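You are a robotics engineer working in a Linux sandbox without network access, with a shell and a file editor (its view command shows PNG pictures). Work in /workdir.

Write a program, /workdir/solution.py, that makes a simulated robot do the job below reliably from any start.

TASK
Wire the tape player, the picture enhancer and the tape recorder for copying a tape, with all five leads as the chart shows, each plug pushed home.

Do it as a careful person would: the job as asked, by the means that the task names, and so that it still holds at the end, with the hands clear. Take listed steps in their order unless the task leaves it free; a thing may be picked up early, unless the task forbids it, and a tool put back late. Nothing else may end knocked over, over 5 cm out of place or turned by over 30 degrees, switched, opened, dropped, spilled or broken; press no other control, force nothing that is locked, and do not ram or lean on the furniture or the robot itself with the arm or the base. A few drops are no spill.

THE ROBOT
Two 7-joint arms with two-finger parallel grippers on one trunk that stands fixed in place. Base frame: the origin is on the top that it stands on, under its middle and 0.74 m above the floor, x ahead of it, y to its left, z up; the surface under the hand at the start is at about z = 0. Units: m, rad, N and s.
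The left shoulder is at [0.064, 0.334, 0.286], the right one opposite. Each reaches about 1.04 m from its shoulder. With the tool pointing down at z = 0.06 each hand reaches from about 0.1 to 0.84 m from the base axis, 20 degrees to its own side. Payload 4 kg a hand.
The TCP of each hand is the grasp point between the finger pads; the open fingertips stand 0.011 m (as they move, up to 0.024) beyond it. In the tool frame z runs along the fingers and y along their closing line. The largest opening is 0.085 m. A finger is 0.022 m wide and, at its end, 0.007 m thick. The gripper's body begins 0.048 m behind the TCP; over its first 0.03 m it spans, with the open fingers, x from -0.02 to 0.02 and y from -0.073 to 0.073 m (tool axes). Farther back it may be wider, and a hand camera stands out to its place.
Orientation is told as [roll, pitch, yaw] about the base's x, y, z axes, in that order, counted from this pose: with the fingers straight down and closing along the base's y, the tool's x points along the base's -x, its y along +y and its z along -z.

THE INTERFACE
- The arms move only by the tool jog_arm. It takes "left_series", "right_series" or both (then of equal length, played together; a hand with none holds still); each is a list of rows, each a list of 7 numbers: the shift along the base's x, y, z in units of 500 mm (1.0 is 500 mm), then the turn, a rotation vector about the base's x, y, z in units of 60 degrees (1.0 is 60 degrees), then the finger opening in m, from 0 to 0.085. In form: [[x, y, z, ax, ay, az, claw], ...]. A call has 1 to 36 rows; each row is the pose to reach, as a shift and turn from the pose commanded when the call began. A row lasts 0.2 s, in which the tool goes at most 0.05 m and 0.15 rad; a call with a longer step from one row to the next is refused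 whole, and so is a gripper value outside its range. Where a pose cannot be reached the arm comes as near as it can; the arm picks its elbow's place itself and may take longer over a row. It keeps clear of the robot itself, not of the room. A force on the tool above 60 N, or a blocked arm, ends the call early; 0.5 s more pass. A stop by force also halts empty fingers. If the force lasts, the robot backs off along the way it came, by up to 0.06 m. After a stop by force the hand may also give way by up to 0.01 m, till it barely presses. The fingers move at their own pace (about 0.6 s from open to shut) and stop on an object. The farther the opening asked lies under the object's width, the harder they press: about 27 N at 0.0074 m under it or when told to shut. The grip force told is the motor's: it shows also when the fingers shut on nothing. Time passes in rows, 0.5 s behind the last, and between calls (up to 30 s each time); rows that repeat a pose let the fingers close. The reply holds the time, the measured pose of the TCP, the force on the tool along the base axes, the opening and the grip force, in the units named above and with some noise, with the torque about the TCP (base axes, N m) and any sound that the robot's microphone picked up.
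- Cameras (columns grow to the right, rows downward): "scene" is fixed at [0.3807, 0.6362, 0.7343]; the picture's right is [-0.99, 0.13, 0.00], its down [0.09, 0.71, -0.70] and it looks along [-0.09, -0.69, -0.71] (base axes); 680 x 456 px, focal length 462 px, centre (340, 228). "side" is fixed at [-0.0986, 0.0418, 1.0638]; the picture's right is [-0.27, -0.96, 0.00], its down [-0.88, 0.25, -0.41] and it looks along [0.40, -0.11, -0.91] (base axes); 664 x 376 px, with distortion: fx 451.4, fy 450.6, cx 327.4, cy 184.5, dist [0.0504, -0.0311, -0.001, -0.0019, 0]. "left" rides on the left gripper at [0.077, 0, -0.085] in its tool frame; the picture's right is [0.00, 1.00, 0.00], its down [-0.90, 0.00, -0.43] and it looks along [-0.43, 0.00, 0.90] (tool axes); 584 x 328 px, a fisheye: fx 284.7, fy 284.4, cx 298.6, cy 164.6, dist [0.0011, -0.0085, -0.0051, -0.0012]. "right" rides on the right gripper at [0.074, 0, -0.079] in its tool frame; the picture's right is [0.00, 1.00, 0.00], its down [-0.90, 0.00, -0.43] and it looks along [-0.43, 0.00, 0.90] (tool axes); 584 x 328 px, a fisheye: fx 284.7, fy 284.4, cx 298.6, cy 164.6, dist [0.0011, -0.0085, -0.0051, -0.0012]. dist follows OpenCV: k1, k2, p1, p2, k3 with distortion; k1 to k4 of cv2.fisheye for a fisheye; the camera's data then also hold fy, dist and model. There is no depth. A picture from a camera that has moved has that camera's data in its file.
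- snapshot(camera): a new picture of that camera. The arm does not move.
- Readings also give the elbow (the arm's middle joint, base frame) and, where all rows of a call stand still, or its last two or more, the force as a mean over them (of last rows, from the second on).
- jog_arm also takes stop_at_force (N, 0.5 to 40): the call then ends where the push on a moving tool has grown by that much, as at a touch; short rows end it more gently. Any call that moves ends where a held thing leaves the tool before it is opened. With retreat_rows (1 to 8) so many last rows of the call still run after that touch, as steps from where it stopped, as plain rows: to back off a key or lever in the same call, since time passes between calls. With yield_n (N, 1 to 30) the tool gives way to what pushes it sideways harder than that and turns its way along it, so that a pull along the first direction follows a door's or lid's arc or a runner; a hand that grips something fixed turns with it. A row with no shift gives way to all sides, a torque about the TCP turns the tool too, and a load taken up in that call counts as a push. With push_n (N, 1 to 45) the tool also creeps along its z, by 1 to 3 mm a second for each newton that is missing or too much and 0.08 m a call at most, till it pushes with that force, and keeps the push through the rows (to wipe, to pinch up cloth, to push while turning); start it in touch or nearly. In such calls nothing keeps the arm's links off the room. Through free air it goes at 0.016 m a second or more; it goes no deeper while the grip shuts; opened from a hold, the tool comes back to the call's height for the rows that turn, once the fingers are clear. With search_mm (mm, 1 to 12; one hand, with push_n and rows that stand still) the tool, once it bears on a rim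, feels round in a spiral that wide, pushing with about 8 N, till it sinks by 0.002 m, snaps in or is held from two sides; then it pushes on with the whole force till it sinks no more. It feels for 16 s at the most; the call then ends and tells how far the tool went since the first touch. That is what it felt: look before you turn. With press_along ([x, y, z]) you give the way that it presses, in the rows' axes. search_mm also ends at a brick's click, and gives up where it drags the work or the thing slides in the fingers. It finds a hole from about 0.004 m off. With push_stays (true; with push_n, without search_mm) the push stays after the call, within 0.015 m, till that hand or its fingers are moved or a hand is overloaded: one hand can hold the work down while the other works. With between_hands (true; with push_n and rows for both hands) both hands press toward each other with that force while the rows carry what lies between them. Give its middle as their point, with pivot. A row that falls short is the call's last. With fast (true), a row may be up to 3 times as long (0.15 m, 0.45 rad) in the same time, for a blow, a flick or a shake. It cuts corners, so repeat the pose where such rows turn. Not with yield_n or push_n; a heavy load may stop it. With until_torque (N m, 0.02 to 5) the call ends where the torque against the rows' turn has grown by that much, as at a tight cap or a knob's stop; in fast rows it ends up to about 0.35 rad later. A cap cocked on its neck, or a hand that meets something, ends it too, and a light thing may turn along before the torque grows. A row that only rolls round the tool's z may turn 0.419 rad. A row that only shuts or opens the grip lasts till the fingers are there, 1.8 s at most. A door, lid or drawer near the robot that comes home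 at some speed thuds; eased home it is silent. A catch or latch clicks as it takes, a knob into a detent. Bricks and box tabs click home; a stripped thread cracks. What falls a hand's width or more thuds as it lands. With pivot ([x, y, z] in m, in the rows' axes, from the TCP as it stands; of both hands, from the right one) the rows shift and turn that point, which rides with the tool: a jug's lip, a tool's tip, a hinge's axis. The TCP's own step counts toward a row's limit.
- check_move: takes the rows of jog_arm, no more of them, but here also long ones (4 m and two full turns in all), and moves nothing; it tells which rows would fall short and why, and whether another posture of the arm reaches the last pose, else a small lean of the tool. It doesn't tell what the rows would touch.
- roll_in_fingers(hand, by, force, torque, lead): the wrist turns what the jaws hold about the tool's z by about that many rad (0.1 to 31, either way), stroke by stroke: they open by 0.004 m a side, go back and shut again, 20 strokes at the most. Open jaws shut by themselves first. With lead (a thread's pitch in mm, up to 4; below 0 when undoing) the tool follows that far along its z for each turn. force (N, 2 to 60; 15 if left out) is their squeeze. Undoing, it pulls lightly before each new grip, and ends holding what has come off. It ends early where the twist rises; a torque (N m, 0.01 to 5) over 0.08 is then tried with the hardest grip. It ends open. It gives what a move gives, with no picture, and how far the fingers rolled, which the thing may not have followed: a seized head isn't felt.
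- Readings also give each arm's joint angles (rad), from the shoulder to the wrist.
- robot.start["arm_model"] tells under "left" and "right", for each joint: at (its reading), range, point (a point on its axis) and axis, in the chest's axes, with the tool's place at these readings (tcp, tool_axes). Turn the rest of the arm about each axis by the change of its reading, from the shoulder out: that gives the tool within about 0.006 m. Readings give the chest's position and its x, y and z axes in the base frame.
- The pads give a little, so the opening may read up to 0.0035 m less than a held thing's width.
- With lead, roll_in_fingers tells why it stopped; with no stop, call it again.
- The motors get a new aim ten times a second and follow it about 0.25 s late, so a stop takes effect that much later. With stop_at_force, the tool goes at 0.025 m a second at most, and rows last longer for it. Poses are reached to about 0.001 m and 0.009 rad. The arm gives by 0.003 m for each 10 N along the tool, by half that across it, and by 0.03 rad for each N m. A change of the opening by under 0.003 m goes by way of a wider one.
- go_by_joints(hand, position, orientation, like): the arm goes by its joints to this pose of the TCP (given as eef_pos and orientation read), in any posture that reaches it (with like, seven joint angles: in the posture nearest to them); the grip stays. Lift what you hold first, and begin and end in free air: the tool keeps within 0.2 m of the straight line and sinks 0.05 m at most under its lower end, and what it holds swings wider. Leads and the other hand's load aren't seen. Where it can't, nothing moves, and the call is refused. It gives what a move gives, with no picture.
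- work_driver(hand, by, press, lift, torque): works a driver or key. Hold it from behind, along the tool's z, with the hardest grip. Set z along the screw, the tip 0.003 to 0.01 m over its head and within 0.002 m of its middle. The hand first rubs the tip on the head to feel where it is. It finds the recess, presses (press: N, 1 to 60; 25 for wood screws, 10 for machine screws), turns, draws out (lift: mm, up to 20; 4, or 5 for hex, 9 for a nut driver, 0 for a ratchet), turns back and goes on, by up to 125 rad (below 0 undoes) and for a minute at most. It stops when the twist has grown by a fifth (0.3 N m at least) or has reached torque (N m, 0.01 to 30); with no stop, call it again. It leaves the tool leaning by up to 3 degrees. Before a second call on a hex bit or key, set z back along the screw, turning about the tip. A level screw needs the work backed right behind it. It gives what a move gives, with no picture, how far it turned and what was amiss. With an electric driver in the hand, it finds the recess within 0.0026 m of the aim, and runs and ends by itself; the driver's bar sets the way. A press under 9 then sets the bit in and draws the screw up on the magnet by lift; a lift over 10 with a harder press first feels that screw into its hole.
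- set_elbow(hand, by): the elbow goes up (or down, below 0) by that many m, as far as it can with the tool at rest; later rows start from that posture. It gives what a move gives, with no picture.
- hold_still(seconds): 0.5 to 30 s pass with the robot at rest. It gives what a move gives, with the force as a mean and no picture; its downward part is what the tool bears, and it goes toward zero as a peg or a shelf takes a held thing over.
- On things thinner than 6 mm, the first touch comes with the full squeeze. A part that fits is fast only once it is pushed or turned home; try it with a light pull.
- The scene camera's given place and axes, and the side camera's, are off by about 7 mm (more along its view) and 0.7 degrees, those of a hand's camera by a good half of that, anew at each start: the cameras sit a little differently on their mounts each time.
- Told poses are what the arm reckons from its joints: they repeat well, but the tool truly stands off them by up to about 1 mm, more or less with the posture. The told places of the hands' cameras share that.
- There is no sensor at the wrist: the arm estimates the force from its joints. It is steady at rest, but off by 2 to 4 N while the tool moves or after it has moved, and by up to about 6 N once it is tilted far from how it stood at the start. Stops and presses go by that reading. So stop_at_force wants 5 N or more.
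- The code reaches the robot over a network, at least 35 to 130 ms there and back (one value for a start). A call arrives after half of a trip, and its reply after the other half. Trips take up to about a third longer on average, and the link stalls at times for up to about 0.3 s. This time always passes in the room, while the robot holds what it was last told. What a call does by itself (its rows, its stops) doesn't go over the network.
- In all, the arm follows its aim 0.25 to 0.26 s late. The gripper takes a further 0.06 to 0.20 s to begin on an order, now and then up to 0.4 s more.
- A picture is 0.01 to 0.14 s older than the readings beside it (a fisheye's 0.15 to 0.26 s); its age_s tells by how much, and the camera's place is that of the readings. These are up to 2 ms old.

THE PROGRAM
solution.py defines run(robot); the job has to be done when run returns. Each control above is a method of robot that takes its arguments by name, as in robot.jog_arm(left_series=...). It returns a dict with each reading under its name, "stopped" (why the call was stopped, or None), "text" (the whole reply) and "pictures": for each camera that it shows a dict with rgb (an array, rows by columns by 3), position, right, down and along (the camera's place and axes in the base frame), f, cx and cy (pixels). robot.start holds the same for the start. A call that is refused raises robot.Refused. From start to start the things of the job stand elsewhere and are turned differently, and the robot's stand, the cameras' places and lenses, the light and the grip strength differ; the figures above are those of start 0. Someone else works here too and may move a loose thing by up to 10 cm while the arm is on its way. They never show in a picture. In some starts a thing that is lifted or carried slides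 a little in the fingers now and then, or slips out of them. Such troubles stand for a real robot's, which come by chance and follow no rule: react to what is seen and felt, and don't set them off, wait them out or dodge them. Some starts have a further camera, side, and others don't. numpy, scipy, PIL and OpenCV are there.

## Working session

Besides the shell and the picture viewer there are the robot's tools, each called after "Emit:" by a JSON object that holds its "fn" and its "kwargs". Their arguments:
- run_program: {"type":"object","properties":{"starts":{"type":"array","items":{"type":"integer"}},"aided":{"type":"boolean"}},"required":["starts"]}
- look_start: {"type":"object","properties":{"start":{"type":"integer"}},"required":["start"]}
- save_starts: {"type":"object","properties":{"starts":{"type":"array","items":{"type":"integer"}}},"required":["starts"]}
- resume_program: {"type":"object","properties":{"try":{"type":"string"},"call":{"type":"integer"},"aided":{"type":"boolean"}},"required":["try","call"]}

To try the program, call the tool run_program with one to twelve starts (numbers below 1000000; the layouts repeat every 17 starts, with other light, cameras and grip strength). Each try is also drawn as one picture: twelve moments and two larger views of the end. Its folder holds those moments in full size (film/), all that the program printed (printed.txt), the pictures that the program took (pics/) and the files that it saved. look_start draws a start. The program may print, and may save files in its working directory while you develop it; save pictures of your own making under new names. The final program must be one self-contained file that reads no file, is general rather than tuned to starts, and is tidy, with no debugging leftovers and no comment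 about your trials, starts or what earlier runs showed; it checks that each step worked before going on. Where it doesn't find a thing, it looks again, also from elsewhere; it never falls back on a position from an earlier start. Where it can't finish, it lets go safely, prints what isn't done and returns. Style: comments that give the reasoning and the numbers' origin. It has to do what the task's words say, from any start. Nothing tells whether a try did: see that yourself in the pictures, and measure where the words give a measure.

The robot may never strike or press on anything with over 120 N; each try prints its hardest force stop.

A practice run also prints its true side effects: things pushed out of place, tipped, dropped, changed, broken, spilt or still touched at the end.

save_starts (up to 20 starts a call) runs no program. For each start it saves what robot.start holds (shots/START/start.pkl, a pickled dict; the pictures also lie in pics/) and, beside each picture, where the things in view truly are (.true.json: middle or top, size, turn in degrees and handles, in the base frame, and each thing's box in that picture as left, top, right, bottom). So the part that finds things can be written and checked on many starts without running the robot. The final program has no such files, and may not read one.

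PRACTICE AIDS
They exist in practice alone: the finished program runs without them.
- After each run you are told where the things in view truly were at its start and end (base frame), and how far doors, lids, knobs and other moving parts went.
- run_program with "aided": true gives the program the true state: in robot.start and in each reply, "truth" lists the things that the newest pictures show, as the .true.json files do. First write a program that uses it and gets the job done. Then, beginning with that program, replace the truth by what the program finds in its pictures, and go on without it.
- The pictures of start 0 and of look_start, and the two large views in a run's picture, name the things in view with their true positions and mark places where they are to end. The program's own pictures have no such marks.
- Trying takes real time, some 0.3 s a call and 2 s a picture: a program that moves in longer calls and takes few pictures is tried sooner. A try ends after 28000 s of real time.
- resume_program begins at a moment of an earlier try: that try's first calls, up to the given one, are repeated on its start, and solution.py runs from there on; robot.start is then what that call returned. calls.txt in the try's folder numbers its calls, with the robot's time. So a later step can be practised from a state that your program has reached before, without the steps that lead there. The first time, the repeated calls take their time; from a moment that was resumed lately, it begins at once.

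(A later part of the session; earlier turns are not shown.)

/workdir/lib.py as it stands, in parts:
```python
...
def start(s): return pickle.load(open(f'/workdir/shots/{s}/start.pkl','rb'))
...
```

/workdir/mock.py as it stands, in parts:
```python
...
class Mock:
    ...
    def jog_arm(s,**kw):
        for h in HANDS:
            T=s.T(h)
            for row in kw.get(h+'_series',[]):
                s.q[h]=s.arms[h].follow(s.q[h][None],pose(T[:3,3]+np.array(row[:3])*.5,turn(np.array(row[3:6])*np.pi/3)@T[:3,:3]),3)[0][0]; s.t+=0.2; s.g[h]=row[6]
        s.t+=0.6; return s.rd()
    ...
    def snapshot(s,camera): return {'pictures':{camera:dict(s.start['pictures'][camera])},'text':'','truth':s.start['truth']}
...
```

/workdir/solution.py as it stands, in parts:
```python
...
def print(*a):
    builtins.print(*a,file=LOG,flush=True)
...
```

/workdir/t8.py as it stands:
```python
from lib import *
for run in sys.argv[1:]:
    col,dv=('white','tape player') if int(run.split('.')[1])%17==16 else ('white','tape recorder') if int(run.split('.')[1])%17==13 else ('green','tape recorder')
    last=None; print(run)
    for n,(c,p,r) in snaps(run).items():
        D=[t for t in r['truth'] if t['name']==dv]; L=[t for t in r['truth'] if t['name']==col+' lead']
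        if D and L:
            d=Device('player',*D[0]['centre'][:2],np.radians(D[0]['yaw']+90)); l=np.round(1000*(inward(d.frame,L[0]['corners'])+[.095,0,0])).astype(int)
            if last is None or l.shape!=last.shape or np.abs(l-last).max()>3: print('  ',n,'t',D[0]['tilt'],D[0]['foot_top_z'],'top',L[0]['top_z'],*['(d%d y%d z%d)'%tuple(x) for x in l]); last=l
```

Emit:
{"fn": "run_program", "kwargs": {"starts": [0,17,34,51,68,16,50], "aided": true}}

```text
start 0: the program ran to its end; ended at 144 s after 59 calls; force stops 0; side effects: none; picture: runs/028_start0/film.png
truly, at the start (base frame, m): yellow lead middle [0.275, 0.15, 0.002]; yellow plug middle [0.28, 0.322, 0.007], turned 2.0 degrees; yellow plug middle [0.271, -0.022, 0.007], turned 3.0 degrees; green lead middle [0.323, -0.346, 0.002]; green plug middle [0.272, -0.182, 0.007], turned -168.0 degrees; green plug middle [0.374, -0.51, 0.007], turned 22.0 degrees; white lead middle [0.183, -0.064, 0.002]; white plug middle [0.169, 0.261, 0.006], turned -179.0 degrees; white plug middle [0.196, -0.389, 0.006], turned -7.0 degrees; red lead middle [0.197, -0.066, 0.003]; red plug middle [0.224, 0.264, 0.007], turned 58.0 degrees; red plug middle [0.165, -0.395, 0.007], turned -7.0 degrees; blue lead middle [0.15, -0.168, 0.003]; blue plug middle [0.09, 0.23, 0.006], turned 8.0 degrees; blue plug middle [0.204, -0.567, 0.006], turned -173.0 degrees; wiring chart middle [0.578, -0.094, 0.186], turned -88.0 degrees
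truly, at the end (base frame, m): yellow lead middle [0.275, 0.15, 0.002]; yellow plug middle [0.28, 0.322, 0.007], turned 2.0 degrees; yellow plug middle [0.271, -0.022, 0.007], turned 3.0 degrees; green lead middle [0.323, -0.346, 0.002]; green plug middle [0.272, -0.182, 0.007], turned 21.0 degrees; green plug middle [0.373, -0.51, 0.007], turned -166.0 degrees; white lead middle [0.183, -0.064, 0.002]; white plug middle [0.169, 0.261, 0.006], turned -179.0 degrees; white plug middle [0.196, -0.389, 0.006], turned -7.0 degrees; red lead middle [0.197, -0.066, 0.003]; red plug middle [0.224, 0.264, 0.007], turned 58.0 degrees; red plug middle [0.165, -0.395, 0.007], turned -7.0 degrees; blue lead middle [0.15, -0.168, 0.003]; blue plug middle [0.09, 0.23, 0.006], turned 8.0 degrees; blue plug middle [0.204, -0.567, 0.006], turned -173.0 degrees; tape recorder middle [0.437, -0.347, 0.038], turned -77.0 degrees
ile "solution.py", line 2193, in advance
    print('P end',*dev('player'),*dev('recorder')); raise TimeoutError()
                                                    ^^^^^^^^^^^^^^^^^^^^
TimeoutError

seated 0 tries [1, 0, 0, 0, 0, 0, 0, 0, 0, 0] wall 400

start 17: the program ran to its end; ended at 107 s after 58 calls; force stops 0; side effects: none; picture: runs/028_start17/film.png
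truly, at the start (base frame, m): yellow lead middle [0.275, 0.15, 0.002]; yellow plug middle [0.28, 0.322, 0.007], turned 2.0 degrees; yellow plug middle [0.271, -0.022, 0.007], turned 3.0 degrees; green lead middle [0.323, -0.346, 0.002]; green plug middle [0.272, -0.182, 0.007], turned -168.0 degrees; green plug middle [0.374, -0.51, 0.007], turned 22.0 degrees; white lead middle [0.183, -0.064, 0.002]; white plug middle [0.169, 0.261, 0.006], turned -179.0 degrees; white plug middle [0.196, -0.389, 0.006], turned -7.0 degrees; red lead middle [0.197, -0.066, 0.003]; red plug middle [0.224, 0.264, 0.007], turned 58.0 degrees; red plug middle [0.165, -0.395, 0.007], turned -7.0 degrees; blue lead middle [0.15, -0.168, 0.003]; blue plug middle [0.09, 0.23, 0.006], turned 8.0 degrees; blue plug middle [0.204, -0.567, 0.006], turned -173.0 degrees; wiring chart middle [0.578, -0.094, 0.186], turned -88.0 degrees
truly, at the end (base frame, m): yellow lead middle [0.275, 0.15, 0.002]; yellow plug middle [0.28, 0.322, 0.007], turned 2.0 degrees; yellow plug middle [0.271, -0.022, 0.007], turned 3.0 degrees; green lead middle [0.326, -0.353, 0.002]; green plug middle [0.273, -0.189, 0.007], turned 19.0 degrees; green plug middle [0.378, -0.517, 0.006], turned -162.0 degrees; white lead middle [0.183, -0.064, 0.002]; white plug middle [0.169, 0.261, 0.006], turned -179.0 degrees; white plug middle [0.196, -0.389, 0.006], turned -7.0 degrees; red lead middle [0.197, -0.066, 0.003]; red plug middle [0.224, 0.264, 0.007], turned 58.0 degrees; red plug middle [0.165, -0.395, 0.007], turned -7.0 degrees; blue lead middle [0.15, -0.168, 0.003]; blue plug middle [0.09, 0.23, 0.006], turned 8.0 degrees; blue plug middle [0.204, -0.567, 0.006], turned -173.0 degrees; tape recorder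 middle [0.435, -0.352, 0.038], turned -75.0 degrees
ile "solution.py", line 2193, in advance
    print('P end',*dev('player'),*dev('recorder')); raise TimeoutError()
                                                    ^^^^^^^^^^^^^^^^^^^^
TimeoutError

seated 0 tries [1, 0, 0, 0, 0, 0, 0, 0, 0, 0] wall 317

start 34: the program ran to its end; ended at 392 s after 169 calls; force stops 0; side effects: none; picture: runs/028_start34/film.png
truly, at the start (base frame, m): yellow lead middle [0.275, 0.15, 0.002]; yellow plug middle [0.28, 0.322, 0.007], turned 2.0 degrees; yellow plug middle [0.271, -0.022, 0.007], turned 3.0 degrees; green lead middle [0.323, -0.346, 0.002]; green plug middle [0.272, -0.182, 0.007], turned -168.0 degrees; green plug middle [0.374, -0.51, 0.007], turned 22.0 degrees; white lead middle [0.183, -0.064, 0.002]; white plug middle [0.169, 0.261, 0.006], turned -179.0 degrees; white plug middle [0.196, -0.389, 0.006], turned -7.0 degrees; red lead middle [0.197, -0.066, 0.003]; red plug middle [0.224, 0.264, 0.007], turned 58.0 degrees; red plug middle [0.165, -0.395, 0.007], turned -7.0 degrees; blue lead middle [0.15, -0.168, 0.003]; blue plug middle [0.09, 0.23, 0.006], turned 8.0 degrees; blue plug middle [0.204, -0.567, 0.006], turned -173.0 degrees; wiring chart middle [0.578, -0.094, 0.186], turned -88.0 degrees
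truly, at the end (base frame, m): yellow lead middle [0.275, 0.15, 0.002]; yellow plug middle [0.28, 0.322, 0.007], turned 2.0 degrees; yellow plug middle [0.271, -0.022, 0.007], turned 3.0 degrees; green lead middle [0.329, -0.359, 0.002]; green plug middle [0.276, -0.196, 0.007], turned -163.0 degrees; green plug middle [0.391, -0.519, 0.007], turned 29.0 degrees; white lead middle [0.183, -0.064, 0.002]; white plug middle [0.169, 0.261, 0.006], turned -179.0 degrees; white plug middle [0.196, -0.389, 0.006], turned -7.0 degrees; red lead middle [0.197, -0.066, 0.003]; red plug middle [0.224, 0.264, 0.007], turned 58.0 degrees; red plug middle [0.165, -0.395, 0.007], turned -7.0 degrees; blue lead middle [0.15, -0.168, 0.003]; blue plug middle [0.09, 0.23, 0.006], turned 8.0 degrees; blue plug middle [0.204, -0.567, 0.006], turned -173.0 degrees; tape recorder middle [0.434, -0.352, 0.038], turned -75.0 degrees
ile "solution.py", line 2193, in advance
    print('P end',*dev('player'),*dev('recorder')); raise TimeoutError()
                                                    ^^^^^^^^^^^^^^^^^^^^
TimeoutError

seated 0 tries [1, 0, 0, 0, 0, 0, 0, 0, 0, 0] wall 854

start 51: the program ran to its end; ended at 215 s after 95 calls; force stops 0; side effects: none; picture: runs/028_start51/film.png
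truly, at the start (base frame, m): yellow lead middle [0.276, 0.15, 0.002]; yellow plug middle [0.28, 0.322, 0.007], turned 2.0 degrees; yellow plug middle [0.271, -0.022, 0.007], turned 3.0 degrees; green lead middle [0.322, -0.346, 0.002]; green plug middle [0.272, -0.182, 0.007], turned -169.0 degrees; green plug middle [0.374, -0.51, 0.007], turned 22.0 degrees; white lead middle [0.183, -0.064, 0.002]; white plug middle [0.169, 0.26, 0.006], turned -180.0 degrees; white plug middle [0.196, -0.389, 0.006], turned -7.0 degrees; red lead middle [0.197, -0.066, 0.003]; red plug middle [0.224, 0.264, 0.007], turned 58.0 degrees; red plug middle [0.165, -0.395, 0.007], turned -7.0 degrees; blue lead middle [0.15, -0.168, 0.003]; blue plug middle [0.09, 0.23, 0.006], turned 8.0 degrees; blue plug middle [0.203, -0.567, 0.006], turned -173.0 degrees; wiring chart middle [0.578, -0.094, 0.186], turned -88.0 degrees
truly, at the end (base frame, m): yellow lead middle [0.276, 0.15, 0.002]; yellow plug middle [0.28, 0.322, 0.007], turned 2.0 degrees; yellow plug middle [0.271, -0.022, 0.007], turned 3.0 degrees; green lead middle [0.327, -0.358, 0.003]; green plug middle [0.274, -0.194, 0.007], turned 28.0 degrees; green plug middle [0.377, -0.523, 0.007], turned 29.0 degrees; white lead middle [0.183, -0.064, 0.002]; white plug middle [0.169, 0.26, 0.006], turned -180.0 degrees; white plug middle [0.196, -0.389, 0.006], turned -7.0 degrees; red lead middle [0.197, -0.066, 0.003]; red plug middle [0.224, 0.264, 0.007], turned 58.0 degrees; red plug middle [0.165, -0.395, 0.007], turned -7.0 degrees; blue lead middle [0.15, -0.168, 0.003]; blue plug middle [0.09, 0.23, 0.006], turned 8.0 degrees; blue plug middle [0.203, -0.567, 0.006], turned -173.0 degrees; picture enhancer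 middle [0.376, -0.113, 0.03], turned -89.0 degrees
ile "solution.py", line 2193, in advance
    print('P end',*dev('player'),*dev('recorder')); raise TimeoutError()
                                                    ^^^^^^^^^^^^^^^^^^^^
TimeoutError

seated 0 tries [1, 0, 0, 0, 0, 0, 0, 0, 0, 0] wall 541

start 68: the program ran to its end; ended at 132 s after 60 calls; force stops 0; side effects: none; picture: runs/028_start68/film.png
truly, at the start (base frame, m): yellow lead middle [0.275, 0.15, 0.002]; yellow plug middle [0.28, 0.322, 0.007], turned 2.0 degrees; yellow plug middle [0.271, -0.022, 0.007], turned 3.0 degrees; green lead middle [0.323, -0.346, 0.002]; green plug middle [0.272, -0.182, 0.007], turned -168.0 degrees; green plug middle [0.374, -0.51, 0.007], turned 22.0 degrees; white lead middle [0.183, -0.064, 0.002]; white plug middle [0.169, 0.261, 0.006], turned -179.0 degrees; white plug middle [0.196, -0.389, 0.006], turned -7.0 degrees; red lead middle [0.197, -0.066, 0.003]; red plug middle [0.224, 0.264, 0.007], turned 58.0 degrees; red plug middle [0.165, -0.395, 0.007], turned -7.0 degrees; blue lead middle [0.15, -0.168, 0.003]; blue plug middle [0.09, 0.23, 0.006], turned 8.0 degrees; blue plug middle [0.204, -0.567, 0.006], turned -173.0 degrees; wiring chart middle [0.578, -0.094, 0.186], turned -88.0 degrees
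truly, at the end (base frame, m): yellow lead middle [0.275, 0.15, 0.002]; yellow plug middle [0.28, 0.322, 0.007], turned 2.0 degrees; yellow plug middle [0.271, -0.022, 0.007], turned 3.0 degrees; green lead middle [0.323, -0.346, 0.002]; green plug middle [0.271, -0.182, 0.007], turned 20.0 degrees; green plug middle [0.373, -0.51, 0.006], turned -164.0 degrees; white lead middle [0.183, -0.064, 0.002]; white plug middle [0.169, 0.261, 0.006], turned -179.0 degrees; white plug middle [0.196, -0.389, 0.006], turned -7.0 degrees; red lead middle [0.197, -0.066, 0.003]; red plug middle [0.224, 0.264, 0.007], turned 58.0 degrees; red plug middle [0.165, -0.395, 0.007], turned -7.0 degrees; blue lead middle [0.15, -0.168, 0.003]; blue plug middle [0.09, 0.23, 0.006], turned 8.0 degrees; blue plug middle [0.204, -0.567, 0.006], turned -173.0 degrees; tape recorder middle [0.438, -0.346, 0.038], turned -77.0 degrees
ile "solution.py", line 2193, in advance
    print('P end',*dev('player'),*dev('recorder')); raise TimeoutError()
                                                    ^^^^^^^^^^^^^^^^^^^^
TimeoutError

seated 0 tries [1, 0, 0, 0, 0, 0, 0, 0, 0, 0] wall 357

start 16: the program ran to its end; ended at 82 s after 54 calls; force stops 0; side effects: none; picture: runs/028_start16/film.png
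truly, at the start (base frame, m): yellow lead middle [0.362, 0.202, 0.002]; yellow plug middle [0.372, 0.374, 0.007], turned 0.0 degrees; yellow plug middle [0.353, 0.031, 0.007], turned 2.0 degrees; green lead middle [0.36, -0.263, 0.002]; green plug middle [0.376, -0.092, 0.007], turned 0.0 degrees; green plug middle [0.344, -0.434, 0.007], turned -2.0 degrees; white lead middle [0.421, 0.119, 0.002]; white plug middle [0.448, 0.45, 0.007], turned 174.0 degrees; white plug middle [0.394, -0.211, 0.006], turned -3.0 degrees; red lead middle [0.249, 0.045, 0.002]; red plug middle [0.296, 0.372, 0.006], turned -11.0 degrees; red plug middle [0.192, -0.278, 0.007], turned 173.0 degrees; blue lead middle [0.238, -0.08, 0.003]; blue plug middle [0.219, 0.312, 0.007], turned 160.0 degrees; blue plug middle [0.299, -0.472, 0.006], turned 6.0 degrees; tape recorder middle [0.517, -0.256, 0.038], turned -89.0 degrees
truly, at the end (base frame, m): yellow lead middle [0.362, 0.202, 0.002]; yellow plug middle [0.372, 0.374, 0.007], turned 0.0 degrees; yellow plug middle [0.353, 0.031, 0.007], turned 2.0 degrees; green lead middle [0.36, -0.263, 0.002]; green plug middle [0.376, -0.092, 0.007], turned 0.0 degrees; green plug middle [0.344, -0.434, 0.007], turned -2.0 degrees; white lead middle [0.421, 0.119, 0.002]; white plug middle [0.447, 0.45, 0.007], turned 164.0 degrees; white plug middle [0.394, -0.211, 0.007], turned -3.0 degrees; red lead middle [0.249, 0.045, 0.002]; red plug middle [0.296, 0.372, 0.006], turned -11.0 degrees; red plug middle [0.192, -0.278, 0.007], turned 173.0 degrees; blue lead middle [0.238, -0.08, 0.003]; blue plug middle [0.219, 0.312, 0.007], turned 160.0 degrees; blue plug middle [0.299, -0.472, 0.006], turned 6.0 degrees; picture enhancer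 middle [0.473, -0.017, 0.031], turned -92.0 degrees
ile "solution.py", line 2193, in advance
    print('P end',*dev('player'),*dev('recorder')); raise TimeoutError()
                                                    ^^^^^^^^^^^^^^^^^^^^
TimeoutError

seated 0 tries [1, 0, 0, 0, 0, 0, 0, 0, 0, 0] wall 242

start 50: the program ran to its end; ended at 85 s after 53 calls; force stops 0; side effects: none; picture: runs/028_start50/film.png
truly, at the start (base frame, m): yellow lead middle [0.362, 0.202, 0.002]; yellow plug middle [0.372, 0.374, 0.007], turned 0.0 degrees; yellow plug middle [0.353, 0.031, 0.007], turned 2.0 degrees; green lead middle [0.36, -0.263, 0.002]; green plug middle [0.376, -0.092, 0.007], turned 0.0 degrees; green plug middle [0.344, -0.434, 0.007], turned -2.0 degrees; white lead middle [0.421, 0.119, 0.002]; white plug middle [0.448, 0.45, 0.007], turned 174.0 degrees; white plug middle [0.394, -0.211, 0.006], turned -3.0 degrees; red lead middle [0.249, 0.045, 0.002]; red plug middle [0.296, 0.372, 0.006], turned -11.0 degrees; red plug middle [0.192, -0.278, 0.007], turned 173.0 degrees; blue lead middle [0.238, -0.08, 0.003]; blue plug middle [0.219, 0.312, 0.007], turned 160.0 degrees; blue plug middle [0.299, -0.472, 0.006], turned 6.0 degrees; tape recorder middle [0.517, -0.256, 0.038], turned -89.0 degrees
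truly, at the end (base frame, m): yellow lead middle [0.362, 0.202, 0.002]; yellow plug middle [0.372, 0.374, 0.007], turned 0.0 degrees; yellow plug middle [0.353, 0.031, 0.007], turned 2.0 degrees; green lead middle [0.36, -0.263, 0.002]; green plug middle [0.376, -0.092, 0.007], turned 0.0 degrees; white lead middle [0.421, 0.119, 0.002]; white plug middle [0.447, 0.45, 0.007], turned 149.0 degrees; white plug middle [0.393, -0.211, 0.007], turned -3.0 degrees; red lead middle [0.249, 0.045, 0.002]; red plug middle [0.296, 0.372, 0.006], turned -11.0 degrees; blue lead middle [0.238, -0.08, 0.003]; blue plug middle [0.219, 0.312, 0.007], turned 160.0 degrees; picture enhancer middle [0.473, -0.017, 0.031], turned -92.0 degrees; tape player middle [0.539, 0.235, 0.038], turned -99.0 degrees; wiring chart middle [0.679, -0.034, 0.186], turned -91.0 degrees; folded blue t-shirt middle [0.512, 0.735, 0.031], turned -89.0 degrees
ile "solution.py", line 2193, in advance
    print('P end',*dev('player'),*dev('recorder')); raise TimeoutError()
                                                    ^^^^^^^^^^^^^^^^^^^^
TimeoutError

seated 0 tries [1, 0, 0, 0, 0, 0, 0, 0, 0, 0] wall 257
```

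```bash
cd /workdir; export OMP_NUM_THREADS=1 OPENBLAS_NUM_THREADS=1; for s in 0 17 34 51 68 16 50; do echo S$s; grep -E "^P |HEAVE|  H |  now|Setback|blocked" runs/028_start$s/log.txt | cut -c1-220; done; python3 t8.py 28.0 28.17 28.34 28.51 28.68 | cut -c1-70
```

```text
S0
 HEAVE #24 recorder [ 0.4128 -0.3409  0.0518] [ 0.4484 -0.35    0.2263]
  H [0.3401, -0.2037, 0.0591] [-6.2, 26.1, 9.4] [0.3558, -0.4857, 0.0581] [-1.5, -23.7, 0.0]
  H [0.346, -0.2313, 0.0628] [-12.4, 24.7, 17.4] [0.4204, -0.5038, 0.0648] [1.6, -23.6, 14.1]
  now [ 0.4391 -0.3488  0.2297]
P end ('rec', [0.437, -0.347, 0.038], -77.0, [0.0, 0.075])
S17
 HEAVE #27 recorder [ 0.4127 -0.3403  0.0488] [ 0.4472 -0.353   0.2757]
  H [0.341, -0.2032, 0.0596] [-6.4, 26.6, 8.9] [0.3549, -0.4863, 0.0583] [-6.0, -23.0, 0.7]
  H [0.3409, -0.2384, 0.0631] [-12.1, 26.4, 14.9] [0.4283, -0.5083, 0.0663] [2.3, -22.8, 12.2]
  now [ 0.4367 -0.3524  0.2616]
P end ('rec', [0.435, -0.352, 0.038], -75.0, [0.0, 0.075])
S34
 HEAVE #27 recorder [ 0.4137 -0.3384  0.0507] [ 0.4446 -0.3528  0.295 ]
  H [0.3419, -0.2029, 0.0593] [-4.4, 24.6, 9.0] [0.3561, -0.4854, 0.0577] [-4.3, -25.8, -2.0]
  H [0.3376, -0.2351, 0.0609] [-9.5, 30.1, 13.8] [0.4277, -0.5036, 0.0649] [4.9, -17.2, 10.4]
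  now [ 0.4348 -0.3509  0.2444]
 HEAVE #62 recorder [ 0.4345 -0.3506  0.2464] [ 0.4453 -0.352   0.2987]
  H [0.3364, -0.2293, 0.0566] [-9.4, 23.7, 8.0] [0.4055, -0.5062, 0.0586] [2.1, -21.6, -1.9]
  H [0.3393, -0.2344, 0.0603] [-11.2, 27.8, 12.7] [0.4266, -0.5072, 0.0647] [4.3, -17.9, 9.5]
  now [ 0.4373 -0.3518  0.2631]
 HEAVE #96 recorder [ 0.4371 -0.3514  0.2629] [ 0.4456 -0.3519  0.2978]
  H [0.3378, -0.2318, 0.0573] [-9.0, 24.6, 8.0] [0.4115, -0.5075, 0.058] [4.9, -23.4, 0.2]
  H [0.3408, -0.236, 0.0594] [-10.8, 23.7, 12.8] [0.4283, -0.5084, 0.0652] [5.8, -20.4, 12.0]
  now [ 0.4381 -0.3515  0.2695]
 HEAVE #132 recorder [ 0.4382 -0.3513  0.2683] [ 0.4463 -0.3505  0.2857]
  H [0.3377, -0.2319, 0.0574] [-11.6, 25.0, 11.2] [0.4136, -0.5074, 0.0589] [6.1, -21.6, 0.2]
  H [0.3418, -0.2326, 0.0592] [-13.5, 28.2, 13.4] [0.4257, -0.5059, 0.0657] [4.6, -19.7, 10.3]
  now [ 0.4368 -0.3504  0.2573]
Setback: the robot refused: it found no way there; nothing moved.
P end ('rec', [0.434, -0.352, 0.038], -75.0, [0.0, 0.077])
S51
 HEAVE #28 recorder [ 0.4124 -0.34    0.0507] [ 0.4499 -0.3489  0.2252]
  H [0.3407, -0.2037, 0.0596] [-5.1, 26.6, 10.2] [0.3551, -0.4862, 0.0593] [-3.8, -22.3, -1.3]
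  H [0.352, -0.2313, 0.0626] [-10.7, 24.7, 13.9] [0.4243, -0.5049, 0.0678] [3.9, -23.5, 13.5]
  now [ 0.438  -0.3477  0.2267]
 HEAVE #62 recorder [ 0.4377 -0.3477  0.2266] [ 0.4504 -0.3487  0.279 ]
  H [0.3424, -0.2232, 0.0578] [-7.0, 26.2, 12.4] [0.4063, -0.5019, 0.0578] [0.8, -22.9, -1.1]
  H [0.3457, -0.2305, 0.0599] [-12.3, 30.9, 17.4] [0.429, -0.5039, 0.066] [5.1, -21.5, 10.4]
  now [ 0.4415 -0.3476  0.2518]
P end
S68
 HEAVE #27 recorder [ 0.4132 -0.3394  0.0509] [ 0.4511 -0.3493  0.2429]
  H [0.341, -0.2041, 0.0666] [-6.8, 28.2, 9.6] [0.3554, -0.4857, 0.0586] [-2.1, -22.2, -1.1]
  H [0.3462, -0.2326, 0.0702] [-11.3, 26.8, 15.2] [0.4246, -0.5035, 0.0679] [-0.4, -24.0, 10.6]
  now [ 0.441  -0.3456  0.2351]
P end ('rec', [0.438, -0.346, 0.038], -77.0, [0.0, 0.075])
S16
 HEAVE #23 player [0.5132 0.2239 0.0251] [ 0.5474  0.2314 -0.0796]
  H [0.4445, 0.3654, 0.0579] [-4.4, 25.4, 1.0] [0.4515, 0.0789, 0.0569] [-2.2, -25.5, 5.6]
  H [0.4983, 0.3794, 0.064] [-1.3, 23.7, 10.1] [0.4693, 0.0942, 0.0601] [-9.6, -29.8, 10.0]
  now [ 0.542   0.2344 -0.1229]
P end
S50
 HEAVE #23 player [0.5138 0.223  0.0252] [ 0.5463  0.2327 -0.1144]
  H [0.4456, 0.365, 0.0586] [-5.0, 26.1, 1.9] [0.453, 0.0791, 0.058] [-4.9, -25.3, 7.8]
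  H [0.4997, 0.3824, 0.0638] [-4.7, 23.5, 11.4] [0.4603, 0.0991, 0.0603] [-15.2, -29.4, 15.8]
  now [ 0.5416  0.2344 -0.1617]
P end ('pla', [0.539, 0.235, 0.038], -99.0, [0.0, 0.075])
28.0
   8 t 1 [0.0, 0.077] top 0.006 (d-30 y145 z6) (d44 y-147 z6) (d44 y-1
   48 t 0 [0.0, 0.075] top 0.007 (d-27 y177 z7) (d-5 y-123 z7) (d-5 y-
28.17
   19 t 1 [0.0, 0.077] top 0.006 (d-30 y145 z6) (d44 y-147 z6) (d44 y-
   47 t 0 [0.0, 0.075] top 0.007 (d-18 y177 z7) (d-4 y-123 z6) (d-4 y-
28.34
   20 t 1 [0.0, 0.077] top 0.006 (d-30 y145 z6) (d44 y-147 z6) (d44 y-
   51 t 1 [0.0, 0.078] top 0.007 (d-17 y164 z7) (d21 y-132 z6) (d21 y-
   96 t 1 [0.0, 0.077] top 0.007 (d-16 y170 z7) (d13 y-128 z6) (d13 y-
   117 t 1 [0.0, 0.077] top 0.007 (d-17 y169 z7) (d9 y-130 z6) (d9 y-1
28.51
   20 t 1 [0.0, 0.077] top 0.006 (d-30 y144 z6) (d44 y-147 z6) (d44 y-
   49 t 0 [0.0, 0.075] top 0.007 (d-26 y164 z7) (d-3 y-134 z7) (d-3 y-
28.68
   20 t 1 [0.0, 0.077] top 0.006 (d-30 y145 z6) (d44 y-147 z6) (d44 y-
   49 t 0 [0.0, 0.075] top 0.007 (d-29 y175 z7) (d-6 y-123 z6) (d-6 y-
```

```bash
cd /workdir; for r in 020_start0 021_start0 022_start0 023_start0 024_start0 025_start0 025_start34 025_start51; do echo $r $(grep -m1 "^SQUEEZE" runs/$r/solution.py | cut -c1-14); grep -E "blocked" runs/$r/log.txt | head -3 | cut -c1-260; done; sed -n 1,132p src/20_arm.py
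```

```text
020_start0
021_start0
022_start0
023_start0 SQUEEZE = 26
024_start0 SQUEEZE = 26
025_start0 SQUEEZE = 28
    #41 107.7 heave jog left [0.3424, -0.2026, 0.0741] F [-1.1, -1.2, -0.1] gap 0.0 stopped in row 5 (left hand): the arm was blocked; the commanded pose is now the measured one
025_start34 SQUEEZE = 28
    #44 97.0 heave jog left [0.3426, -0.2031, 0.0778] F [-0.3, 2.2, -0.4] gap 0.0 stopped in row 5 (left hand): the arm was blocked; the commanded pose is now the measured one
025_start51 SQUEEZE = 28
    #42 89.6 heave jog left [0.3412, -0.2039, 0.0717] F [-0.2, 0.9, 0.8] gap 0.0 stopped in row 5 (left hand): the arm was blocked; the commanded pose is now the measured one


# ---------------------------------------------------------------------------------------------
# The robot's shape and kinematics
# ---------------------------------------------------------------------------------------------

PAD_END = 0.0238       # how far the nearly shut fingertips stand beyond the TCP
PAD_HALF = 0.011       # half a finger's width
WRIST = (0, 0, -0.30)  # the wrist joint, in tool axes


@functools.cache
def hand_balls(gap):
    """The nearly shut hand as balls (x, y, z, radius) in tool axes, after its outline."""
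    balls = []
    for sx, sy in itertools.product((-1, 1), (-1, 1)):
        balls += [(sx * x, sy * y, z, r) for x, y, z, r in (
            (0.0080, gap / 2 + 0.0035, 0.0205, 0.0037),        # fingertip
            (0.0060, gap / 2 + 0.0060, 0.0110, 0.0065),        # finger
            (0.0060, gap / 2 + 0.0060, -0.0020, 0.0068),
            (0.0080, gap / 2 + 0.0080, -0.0200, 0.0100),       # its two hinges
            (0.0050, gap / 2 + 0.0230, -0.0250, 0.0100),
            (0.0080, gap / 2 + 0.0060, -0.0400, 0.0120),       # inner link
            (0.0030, gap / 4 + 0.0350, -0.0470, 0.0130),       # outer link
            (0.0030, gap / 6 + 0.0490, -0.0680, 0.0140))]      # knuckle
    for sy in (-1, 1):
        balls += [(0.0, sy * (gap / 2 + 0.0035), 0.0203, 0.0037),   # middle of the fingertip
                  (0.0, sy * 0.022, -0.072, 0.024),            # palm
                  (-0.042, sy * 0.010, -0.094, 0.016),         # box on the back of the hand
                  (-0.042, sy * 0.010, -0.110, 0.016),
                  (0.063, sy * 0.030, -0.153, 0.022)]          # housing on the wrist
    balls += [(0.063, 0.0, -0.153, 0.022), (0.080, 0.0, -0.097, 0.026)]   # ... and the camera
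    balls += [(0.0, 0.0, z, 0.041) for z in (-0.115, -0.15, -0.185, -0.22)]
    return np.array(balls)


# The same, coarsely, for keeping well away from things.
HAND_HULL = np.array([(0, 0, -0.21, 0.043), (0, 0, -0.16, 0.043), (-0.008, 0, -0.11, 0.05),
                      (0.058, 0.022, -0.153, 0.03), (0.058, -0.022, -0.153, 0.03),
                      (0.08, 0, -0.097, 0.027), (0, 0.04, -0.06, 0.035), (0, -0.04, -0.06, 0.035),
                      (0, 0, -0.005, 0.03)])


class Arm:
    """One arm's kinematics, for many postures at a time."""

    # The links as balls: (joints before it, between which joints, share of the way, radius).
    LINKS = ([(1, 0, 1, s, 0.052) for s in (-0.9, -0.45, 0.0, 0.45)] + [(1, 0, 1, 1.0, 0.072)]
             + [(2, 1, 3, s, 0.058) for s in (0.2, 0.35, 0.5, 0.65, 0.8)] + [(3, 1, 3, 1.0, 0.072)]
             + [(4, 3, 5, s, 0.052) for s in (0.25, 0.45, 0.65, 0.82)] + [(5, 3, 5, 1.0, 0.058)]
             + [(6, 5, 6, 0.3, 0.045)])
    COLUMN = 5   # so many of these balls make up the column that carries the shoulder

    def __init__(self, model, chest):
        self.at = np.array(model["at"])
        self.low, self.high = np.array(model["range"]).T
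        self.points = outward(chest, model["point"])
        self.axes = unit(np.array(model["axis"]) @ chest[:3, :3].T)
        self.tool = chest @ pose(model["tcp"], turn(rotvec(np.array(model["tool_axes"]).T)))
        self.skew = np.array([np.cross(np.eye(3), a) for a in self.axes])
        self.radii = np.array([link[4] for link in self.LINKS])

    def forward(self, q):
        """For postures q (n x 7): a point on each joint's axis, the axes and the tool's pose."""
        n = len(q)
        axes, origin = np.tile(np.eye(3), (n, 1, 1)), np.zeros((n, 3))
        points, directions = np.empty((n, 7, 3)), np.empty((n, 7, 3))
        for i in range(7):
            points[:, i], directions[:, i] = axes @ self.points[i] + origin, axes @ self.axes[i]
            angle, k = (q[:, i] - self.at[i])[:, None, None], self.skew[i]
            axes = axes @ (np.eye(3) + np.sin(angle) * k + (1 - np.cos(angle)) * (k @ k))
            origin = points[:, i] - axes @ self.points[i]
        tool = np.tile(np.eye(4), (n, 1, 1))
        tool[:, :3, :3], tool[:, :3, 3] = axes @ self.tool[:3, :3], axes @ self.tool[:3, 3] + origin
        return points, directions, tool

    def follow(self, q, goal, rounds):
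        """Goes toward the goal poses with the least joint motion, as the real arm does.
        Gives the postures and what is left to go."""
        goal = np.broadcast_to(goal, (len(q), 4, 4))
        for done in range(rounds + 1):
            points, directions, tool = self.forward(q)
            swing = 0.5 * np.cross(tool[:, :3, :3], goal[:, :3, :3], axis=1).sum(2)
            error = np.concatenate([goal[:, :3, 3] - tool[:, :3, 3], 0.3 * swing], 1)
            if done == rounds:
                return q, np.abs(tool - goal).max((1, 2))
            jac = np.concatenate([np.cross(directions, tool[:, None, :3, 3] - points),
                                  0.3 * directions], 2)
            gram = jac.transpose(0, 2, 1) @ jac + 1e-5 * np.eye(6)
            step = (jac @ np.linalg.solve(gram, error[..., None]))[..., 0]
            q = q + step / np.maximum(1, np.abs(step).max(1, keepdims=True) / 0.5)

    def slack(self, q):
        """How far the joint that is nearest to its end is from it."""
        return np.minimum(q - self.low, self.high - q).min(-1)

    def wrist(self, tools):
        return tools[..., :3, 3] - tools[..., :3, 2] * norm(self.tool[:3, 3] - self.points[5])

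    def wrist_lever(self, q, way):
        """The longest lever that a force on the tool, along `way`, has about a wrist joint."""
        points, directions, tool = self.forward(q)
        levers = (np.cross(tool[:, None, :3, 3] - points, way) * directions).sum(2)
        return np.abs(levers[:, 4:]).max(1)

    def span(self, tools):
        """From the shoulder to the wrist; the elbow's range allows 0.28 to 0.73 m."""
        return norm(self.wrist(np.asarray(tools)) - self.points[1])

    def postures(self, goals):
        """Postures with the elbow up that reach the goals: (index of the goal, posture)."""
        seeds = []
        for goal in goals:
            facing = heading(self.wrist(goal) - self.points[0]) * np.sign(self.axes[0][2])
            seeds += [(facing + swivel, 0.5 + 0.2 * abs(swivel), 1.3 * swivel, 1.7, roll, bend, 0)
                      for swivel in (-1.3, -0.8, -0.4, 0, 0.4, 0.8, 1.3)
                      for roll, bend in ((0, 1.0), (0, -0.8), (1.5, 1.0), (-1.5, 1.0))]
        index = np.repeat(np.arange(len(goals)), len(seeds) // len(goals))
        q, goals = np.array(seeds), np.array(goals)[index]
        _, directions, tool = self.forward(q)
        q[:, 6] = np.arctan2((np.cross(tool[:, :3, 1], goals[:, :3, 1]) * directions[:, 6]).sum(1),
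                             (tool[:, :3, 1] * goals[:, :3, 1]).sum(1))
        q, left = self.follow(q, goals, 14)
        q = wrap(q)
        good = (left < 1e-3) & (self.slack(q) > 0)
        index, q = index[good], q[good]
        _, distinct = np.unique(np.c_[index, np.round(q / 0.5)], axis=0, return_index=True)
        return index[distinct], q[distinct]

    def link_centres(self, points):
        return np.stack([points[:, a] + s * (points[:, b] - points[:, a])
                         for _, a, b, s, _ in self.LINKS], 1)grep: runs/020_start0/log.txt: No such file or directory
grep: runs/021_start0/log.txt: No such file or directory
grep: runs/022_start0/log.txt: No such file or directory
grep: runs/023_start0/log.txt: No such file or directory
grep: runs/024_start0/log.txt: No such file or directory
```

```bash
cd /workdir; grep -n -B12 -m1 "  H " runs/028_start34/log.txt | cut -c1-170; cat > exp/r1.py <<'E'
import numpy as np
def ramp(v,a,b): return np.clip((v-a)/(b-a),0,1)
def run(robot):
    H=('left','right')
    def sq(sh,sp,S):
        r=robot.jog_arm(**{h+'_series':[np.r_[s/0.5,0,0,a/np.radians(60),0].tolist() for s,a in zip(sh[h],sp)] for h in H},between_hands=True,push_n=S)
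        print(S,*[r[h+k] for h in H for k in ('_eef_pos','_wrist_force')],r['stopped']); return r
    def tr():
        for c in ('scene','right','left'):
            T=robot.snapshot(camera=c)['truth']; o=[(t['name'],t['centre'],t['yaw'],t['tilt'],t['foot_top_z']) for t in T if t['name'] in('tape recorder','green lead')]
            if len(o)==2: break
        print('  ',o)
    S=33
    r=sq(dict.fromkeys(H,np.zeros((6,3))),np.zeros(6),24)
    rows=np.arange(1,37); up,on=ramp(rows,3,11)-ramp(rows,28,36),ramp(rows,12,27)
    d={'left':np.array([0.0003,-0.0358,0]),'right':np.array([0.068,-0.024,0])}
    sq({h:np.outer(up,[0,0,0.025+0.0007*np.clip(r[h+'_wrist_force'][2]+10,5,25)])+np.outer(on,d[h]) for h in H},on*0.244,S)
    r=robot.jog_arm(left_series=[[0,.006,0,0,0,0,0]]*2+[[0,.006,.03*k,0,0,0,0] for k in range(1,8)],right_series=[[0,-.006,0,0,0,0,0]]*2+[[0,-.006,.03*k,0,0,0,0] for k in range(1,8)])
    tr()
E
cp exp/r1.py solution.py
```

```text
26-       #29 62.1 move_device go_ right [0.3517, -0.3286, 0.7194] F [0.1, -0.6, -0.7] gap 0.0245
27-       #30 65.6 move_device go_ left [0.3496, -0.1251, 0.3858] F [-1.7, -0.8, -0.7] gap 0.0248
28-       #31 68.0 move_device go_ left [0.3411, -0.1977, 0.1502] F [-1.6, -0.2, -0.6] gap 0.0248
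29-       #32 70.7 move_device go_ right [0.3972, -0.5179, 0.4488] F [1.6, 1.1, -0.3] gap 0.0245
30-       #33 73.8 move_device go_ right [0.3557, -0.488, 0.1472] F [0.1, -0.3, -2.4] gap 0.0245
31-       #34 75.1 move_device jog left [0.3411, -0.1977, 0.1502] F [-1.91, 0.38, -1.66] gap 0.0
32-       #35 76.0 move_device jog left [0.342, -0.1988, 0.1501] F [-0.8, 0.9, -1.1] gap 0.0
33-       #36 80.6 move_device jog left [0.3411, -0.2013, 0.0594] F [0.9, 0.1, -0.8] gap 0.0
34-       #37 81.8 move_device jog right [0.3558, -0.4879, 0.1472] F [0.52, 0.12, -1.48] gap 0.0
35-       #38 82.7 move_device jog right [0.3569, -0.4878, 0.1484] F [-0.6, -0.7, -1.9] gap 0.0
36-       #39 87.3 move_device jog right [0.3559, -0.486, 0.0575] F [0.0, -1.8, -1.0] gap 0.0
37-       #40 89.0 squeeze jog left [0.3419, -0.2029, 0.0593] F [-3.81, 18.45, 6.7] gap 0.0
38:  H [0.3419, -0.2029, 0.0593] [-4.4, 24.6, 9.0] [0.3561, -0.4854, 0.0577] [-4.3, -25.8, -2.0]
```

Emit:
{"fn": "resume_program", "kwargs": {"try": "028_start34", "call": 39, "aided": true}}

```text
start 34: the program crashed; ended at 100 s after 4 calls; force stops 0; side effects: none; picture: runs/029_start34/film.png
truly, at the start (base frame, m): yellow lead middle [0.275, 0.15, 0.002]; yellow plug middle [0.28, 0.322, 0.007], turned 2.0 degrees; yellow plug middle [0.271, -0.022, 0.007], turned 3.0 degrees; green lead middle [0.323, -0.346, 0.002]; green plug middle [0.272, -0.182, 0.007], turned -168.0 degrees; green plug middle [0.374, -0.51, 0.007], turned 22.0 degrees; white lead middle [0.183, -0.064, 0.002]; white plug middle [0.169, 0.261, 0.006], turned -179.0 degrees; white plug middle [0.196, -0.389, 0.006], turned -7.0 degrees; red lead middle [0.197, -0.066, 0.003]; red plug middle [0.224, 0.264,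 0.007], turned 58.0 degrees; red plug middle [0.165, -0.395, 0.007], turned -7.0 degrees; blue lead middle [0.15, -0.168, 0.003]; blue plug middle [0.09, 0.23, 0.006], turned 8.0 degrees; blue plug middle [0.204, -0.567, 0.006], turned -173.0 degrees; wiring chart middle [0.578, -0.094, 0.186], turned -88.0 degrees
truly, at the end (base frame, m): yellow lead middle [0.275, 0.15, 0.002]; yellow plug middle [0.28, 0.322, 0.007], turned 2.0 degrees; yellow plug middle [0.271, -0.022, 0.007], turned 3.0 degrees; green lead middle [0.323, -0.346, 0.002]; green plug middle [0.272, -0.182, 0.007], turned 22.0 degrees; green plug middle [0.374, -0.51, 0.007], turned -166.0 degrees; white lead middle [0.183, -0.064, 0.002]; white plug middle [0.169, 0.261, 0.006], turned -179.0 degrees; white plug middle [0.196, -0.389, 0.006], turned -7.0 degrees; red lead middle [0.197, -0.066, 0.003]; red plug middle [0.224, 0.264, 0.007], turned 58.0 degrees; red plug middle [0.165, -0.395, 0.007], turned -7.0 degrees; blue lead middle [0.15, -0.168, 0.003]; blue plug middle [0.09, 0.23, 0.006], turned 8.0 degrees; blue plug middle [0.204, -0.567, 0.006], turned -173.0 degrees; picture enhancer middle [0.376, -0.113, 0.03], turned -89.0 degrees
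24 [0.342, -0.203, 0.0592] [-4.4, 22.8, 8.1] [0.3562, -0.4854, 0.0578] [-4.8, -25.9, -2.0] None
33 [0.3399, -0.2548, 0.0605] [-0.9, 2.9, -0.3] [0.4523, -0.5122, 0.0667] [0.0, -1.2, -0.2] stopped in row 36 (right hand): the arm was blocked (hand on something outside); the commanded pose is now the measured one
Traceback (most recent call last):
  File "solution.py", line 19, in run
    tr()
    ~~^^
  File "solution.py", line 10, in tr
    T=robot.snapshot(camera=c)['truth']; o=[(t['name'],t['centre'],t['yaw'],t['tilt'],t['foot_top_z']) for t in T if t['name'] in('tape recorder','green lead')]
                                                                   ~^^^^^^^
KeyError: 'yaw'
```

```bash
cd /workdir; sed -i "s/t\['yaw'\],t\['tilt'\],t\['foot_top_z'\]/t.get('yaw'),t.get('foot_top_z')/; s/S=33/S=29/" exp/r1.py; cp exp/r1.py solution.py
```

```text
(no output)
```

Emit:
{"fn": "resume_program", "kwargs": {"try": "028_start34", "call": 39, "aided": true}}

```text
start 34: the program ran to its end; ended at 99 s after 4 calls; force stops 0; side effects: none; picture: runs/030_start34/film.png
truly, at the start (base frame, m): yellow lead middle [0.275, 0.15, 0.002]; yellow plug middle [0.28, 0.322, 0.007], turned 2.0 degrees; yellow plug middle [0.271, -0.022, 0.007], turned 3.0 degrees; green lead middle [0.323, -0.346, 0.002]; green plug middle [0.272, -0.182, 0.007], turned -168.0 degrees; green plug middle [0.374, -0.51, 0.007], turned 22.0 degrees; white lead middle [0.183, -0.064, 0.002]; white plug middle [0.169, 0.261, 0.006], turned -179.0 degrees; white plug middle [0.196, -0.389, 0.006], turned -7.0 degrees; red lead middle [0.197, -0.066, 0.003]; red plug middle [0.224, 0.264, 0.007], turned 58.0 degrees; red plug middle [0.165, -0.395, 0.007],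 turned -7.0 degrees; blue lead middle [0.15, -0.168, 0.003]; blue plug middle [0.09, 0.23, 0.006], turned 8.0 degrees; blue plug middle [0.204, -0.567, 0.006], turned -173.0 degrees; wiring chart middle [0.578, -0.094, 0.186], turned -88.0 degrees
truly, at the end (base frame, m): yellow lead middle [0.275, 0.15, 0.002]; yellow plug middle [0.28, 0.322, 0.007], turned 2.0 degrees; yellow plug middle [0.271, -0.022, 0.007], turned 3.0 degrees; green lead middle [0.332, -0.364, 0.005]; green plug middle [0.29, -0.198, 0.007], turned -169.0 degrees; green plug middle [0.385, -0.529, 0.009], turned -16.0 degrees; white lead middle [0.183, -0.064, 0.002]; white plug middle [0.169, 0.261, 0.006], turned -179.0 degrees; white plug middle [0.196, -0.389, 0.006], turned -7.0 degrees; red lead middle [0.197, -0.066, 0.003]; red plug middle [0.224, 0.264, 0.007], turned 58.0 degrees; red plug middle [0.165, -0.395, 0.007], turned -7.0 degrees; blue lead middle [0.15, -0.168, 0.003]; blue plug middle [0.09, 0.23, 0.006], turned 8.0 degrees; blue plug middle [0.204, -0.567, 0.006], turned -173.0 degrees; tape recorder middle [0.435, -0.357, 0.038], turned -73.0 degrees
24 [0.342, -0.203, 0.0592] [-4.4, 22.8, 8.1] [0.3562, -0.4854, 0.0578] [-4.8, -25.9, -2.0] None
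29 [0.3371, -0.2407, 0.0615] [-11.1, 28.9, 13.3] [0.4294, -0.5078, 0.068] [5.3, -27.9, 14.6] None
   [('green lead', [0.332, -0.364, 0.005], None, None), ('tape recorder', [0.435, -0.357, 0.038], -73.0, [0.0, 0.076])]
```

```bash
cd /workdir; cat > exp/r2.py <<'E'
import numpy as np
np.set_printoptions(precision=1,suppress=True,linewidth=170)
def run(robot):
    H=('left','right'); P0={h:np.array(robot.start[h+'_eef_pos']) for h in H}
    def sq(sh,sp,S):
        r=robot.jog_arm(**{h+'_series':[np.r_[s/0.5,0,0,a/np.radians(60),0].tolist() for s,a in zip(sh[h],sp)] for h in H},between_hands=True,push_n=S)
        d=np.array(r['left_eef_pos'])-r['right_eef_pos']; a=np.arctan2(-d[0],d[1]); R=np.array([[np.cos(a),np.sin(a),0],[-np.sin(a),np.cos(a),0],[0,0,1]])
        print(*[x for h in H for x in (1000*(r[h+'_eef_pos']-P0[h]),R@r[h+'_wrist_force'])],r['stopped'],tr()); return r
    def tr():
        for c in ('scene','right','left'):
            T=robot.snapshot(camera=c)['truth']; o=[(t['centre'],t.get('yaw'),t.get('foot_top_z')[1]) for t in T if t['name'] in('tape recorder',)]
            if o: return o
    S=26
    r=sq(dict.fromkeys(H,np.zeros((6,3))),np.zeros(6),S)
    d={'left':np.array([0.0003,-0.0358,0]),'right':np.array([0.068,-0.024,0])}
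    u=np.arange(1,5)/4
    up={h:np.array([0,0,0.025+0.0007*np.clip(r[h+'_wrist_force'][2]+10,5,25)]) for h in H}
    for k in range(3): sq({h:np.outer(u,up[h]/3) for h in H},0*u,S)
    for k in range(4): sq({h:np.outer(u,d[h]/4) for h in H},u*0.061,S)
E
cp exp/r2.py solution.py
```

```text
(no output)
```

Emit:
{"fn": "resume_program", "kwargs": {"try": "028_start34", "call": 39, "aided": true}}

```text
start 34: the program ran to its end; ended at 100 s after 32 calls; force stops 0; side effects: dub recorder is still touched; picture: runs/031_start34/film.png
truly, at the start (base frame, m): yellow lead middle [0.275, 0.15, 0.002]; yellow plug middle [0.28, 0.322, 0.007], turned 2.0 degrees; yellow plug middle [0.271, -0.022, 0.007], turned 3.0 degrees; green lead middle [0.323, -0.346, 0.002]; green plug middle [0.272, -0.182, 0.007], turned -168.0 degrees; green plug middle [0.374, -0.51, 0.007], turned 22.0 degrees; white lead middle [0.183, -0.064, 0.002]; white plug middle [0.169, 0.261, 0.006], turned -179.0 degrees; white plug middle [0.196, -0.389, 0.006], turned -7.0 degrees; red lead middle [0.197, -0.066, 0.003]; red plug middle [0.224, 0.264, 0.007], turned 58.0 degrees; red plug middle [0.165, -0.395, 0.007], turned -7.0 degrees; blue lead middle [0.15, -0.168, 0.003]; blue plug middle [0.09, 0.23, 0.006], turned 8.0 degrees; blue plug middle [0.204, -0.567, 0.006], turned -173.0 degrees; wiring chart middle [0.578, -0.094, 0.186], turned -88.0 degrees
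truly, at the end (base frame, m): yellow lead middle [0.275, 0.15, 0.002]; yellow plug middle [0.28, 0.322, 0.007], turned 2.0 degrees; yellow plug middle [0.271, -0.022, 0.007], turned 3.0 degrees; green lead middle [0.334, -0.362, 0.005]; green plug middle [0.288, -0.196, 0.007], turned -166.0 degrees; green plug middle [0.395, -0.522, 0.01], turned -16.0 degrees; white lead middle [0.183, -0.064, 0.002]; white plug middle [0.169, 0.261, 0.006], turned -179.0 degrees; white plug middle [0.196, -0.389, 0.006], turned -7.0 degrees; red lead middle [0.197, -0.066, 0.003]; red plug middle [0.224, 0.264, 0.007], turned 58.0 degrees; red plug middle [0.165, -0.395, 0.007], turned -7.0 degrees; blue lead middle [0.15, -0.168, 0.003]; blue plug middle [0.09, 0.23, 0.006], turned 8.0 degrees; blue plug middle [0.204, -0.567, 0.006], turned -173.0 degrees; picture enhancer middle [0.376, -0.113, 0.03], turned -89.0 degrees
[ 0.7 -2.1 -0.2] [-3.2 24.5  8.8] [-0.1  0.3  0.8] [ -5.5 -27.5  -2. ] None None
[ 0.8 -1.2  1. ] [-1.5 19.1 -9.5] [0.3 1.5 6.9] [ -3.7 -28.5 -10.1] None None
[ 3.  -1.1 10.8] [  1.1  21.2 -14. ] [ 2.4  1.9 17. ] [ -0.4 -27.  -15.3] None None
[ 4.3 -0.9 21.9] [  2.   24.4 -13.5] [ 4.6  2.5 26.4] [  0.7 -26.9  -8.3] None None
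[ 1.9 -7.2 22.3] [ -0.3  25.8 -13.3] [15.5 -3.3 28.6] [ -6.4 -25.2  -9.7] None None
[ -0.8 -17.1  22.3] [-2.  26.1 -6. ] [ 32.8 -10.6  28.3] [ -8.  -27.   -5.2] None None
[ -1.9 -27.2  23.5] [-0.2 25.8 -4.8] [ 51.  -16.2  29.2] [ -6.8 -26.2  -5.1] None None
[ -3.2 -37.2  22.3] [-0.2 25.1 -2.4] [ 67.5 -21.2  28.8] [ -7.4 -26.   -5.5] None None
```

```bash
cd /workdir; ls runs/031_start34/pics | grep png | tr '\n' ' '; python3 - <<'E'
import cv2,glob,numpy as np
rows=[]
for h in ('left','right'):
    fs=sorted(glob.glob('runs/031_start34/pics/*_%s.png'%h))[-8:]
    ims=[cv2.resize(cv2.imread(f)[60:328,140:460],None,fx=1,fy=1) for f in fs]
    rows+= [np.hstack(ims[:4]),np.hstack(ims[4:])]
cv2.imwrite('tmp/a.png',np.vstack(rows))
E
```

```text
054_scene.png 055_right.png 056_left.png 058_scene.png 059_right.png 060_left.png 062_scene.png 063_right.png 064_left.png 066_scene.png 067_right.png 068_left.png 070_scene.png 071_right.png 072_left.png 074_scene.png 075_right.png 076_left.png 078_scene.png 079_right.png 080_left.png 082_scene.png 083_right.png 084_left.png 
```

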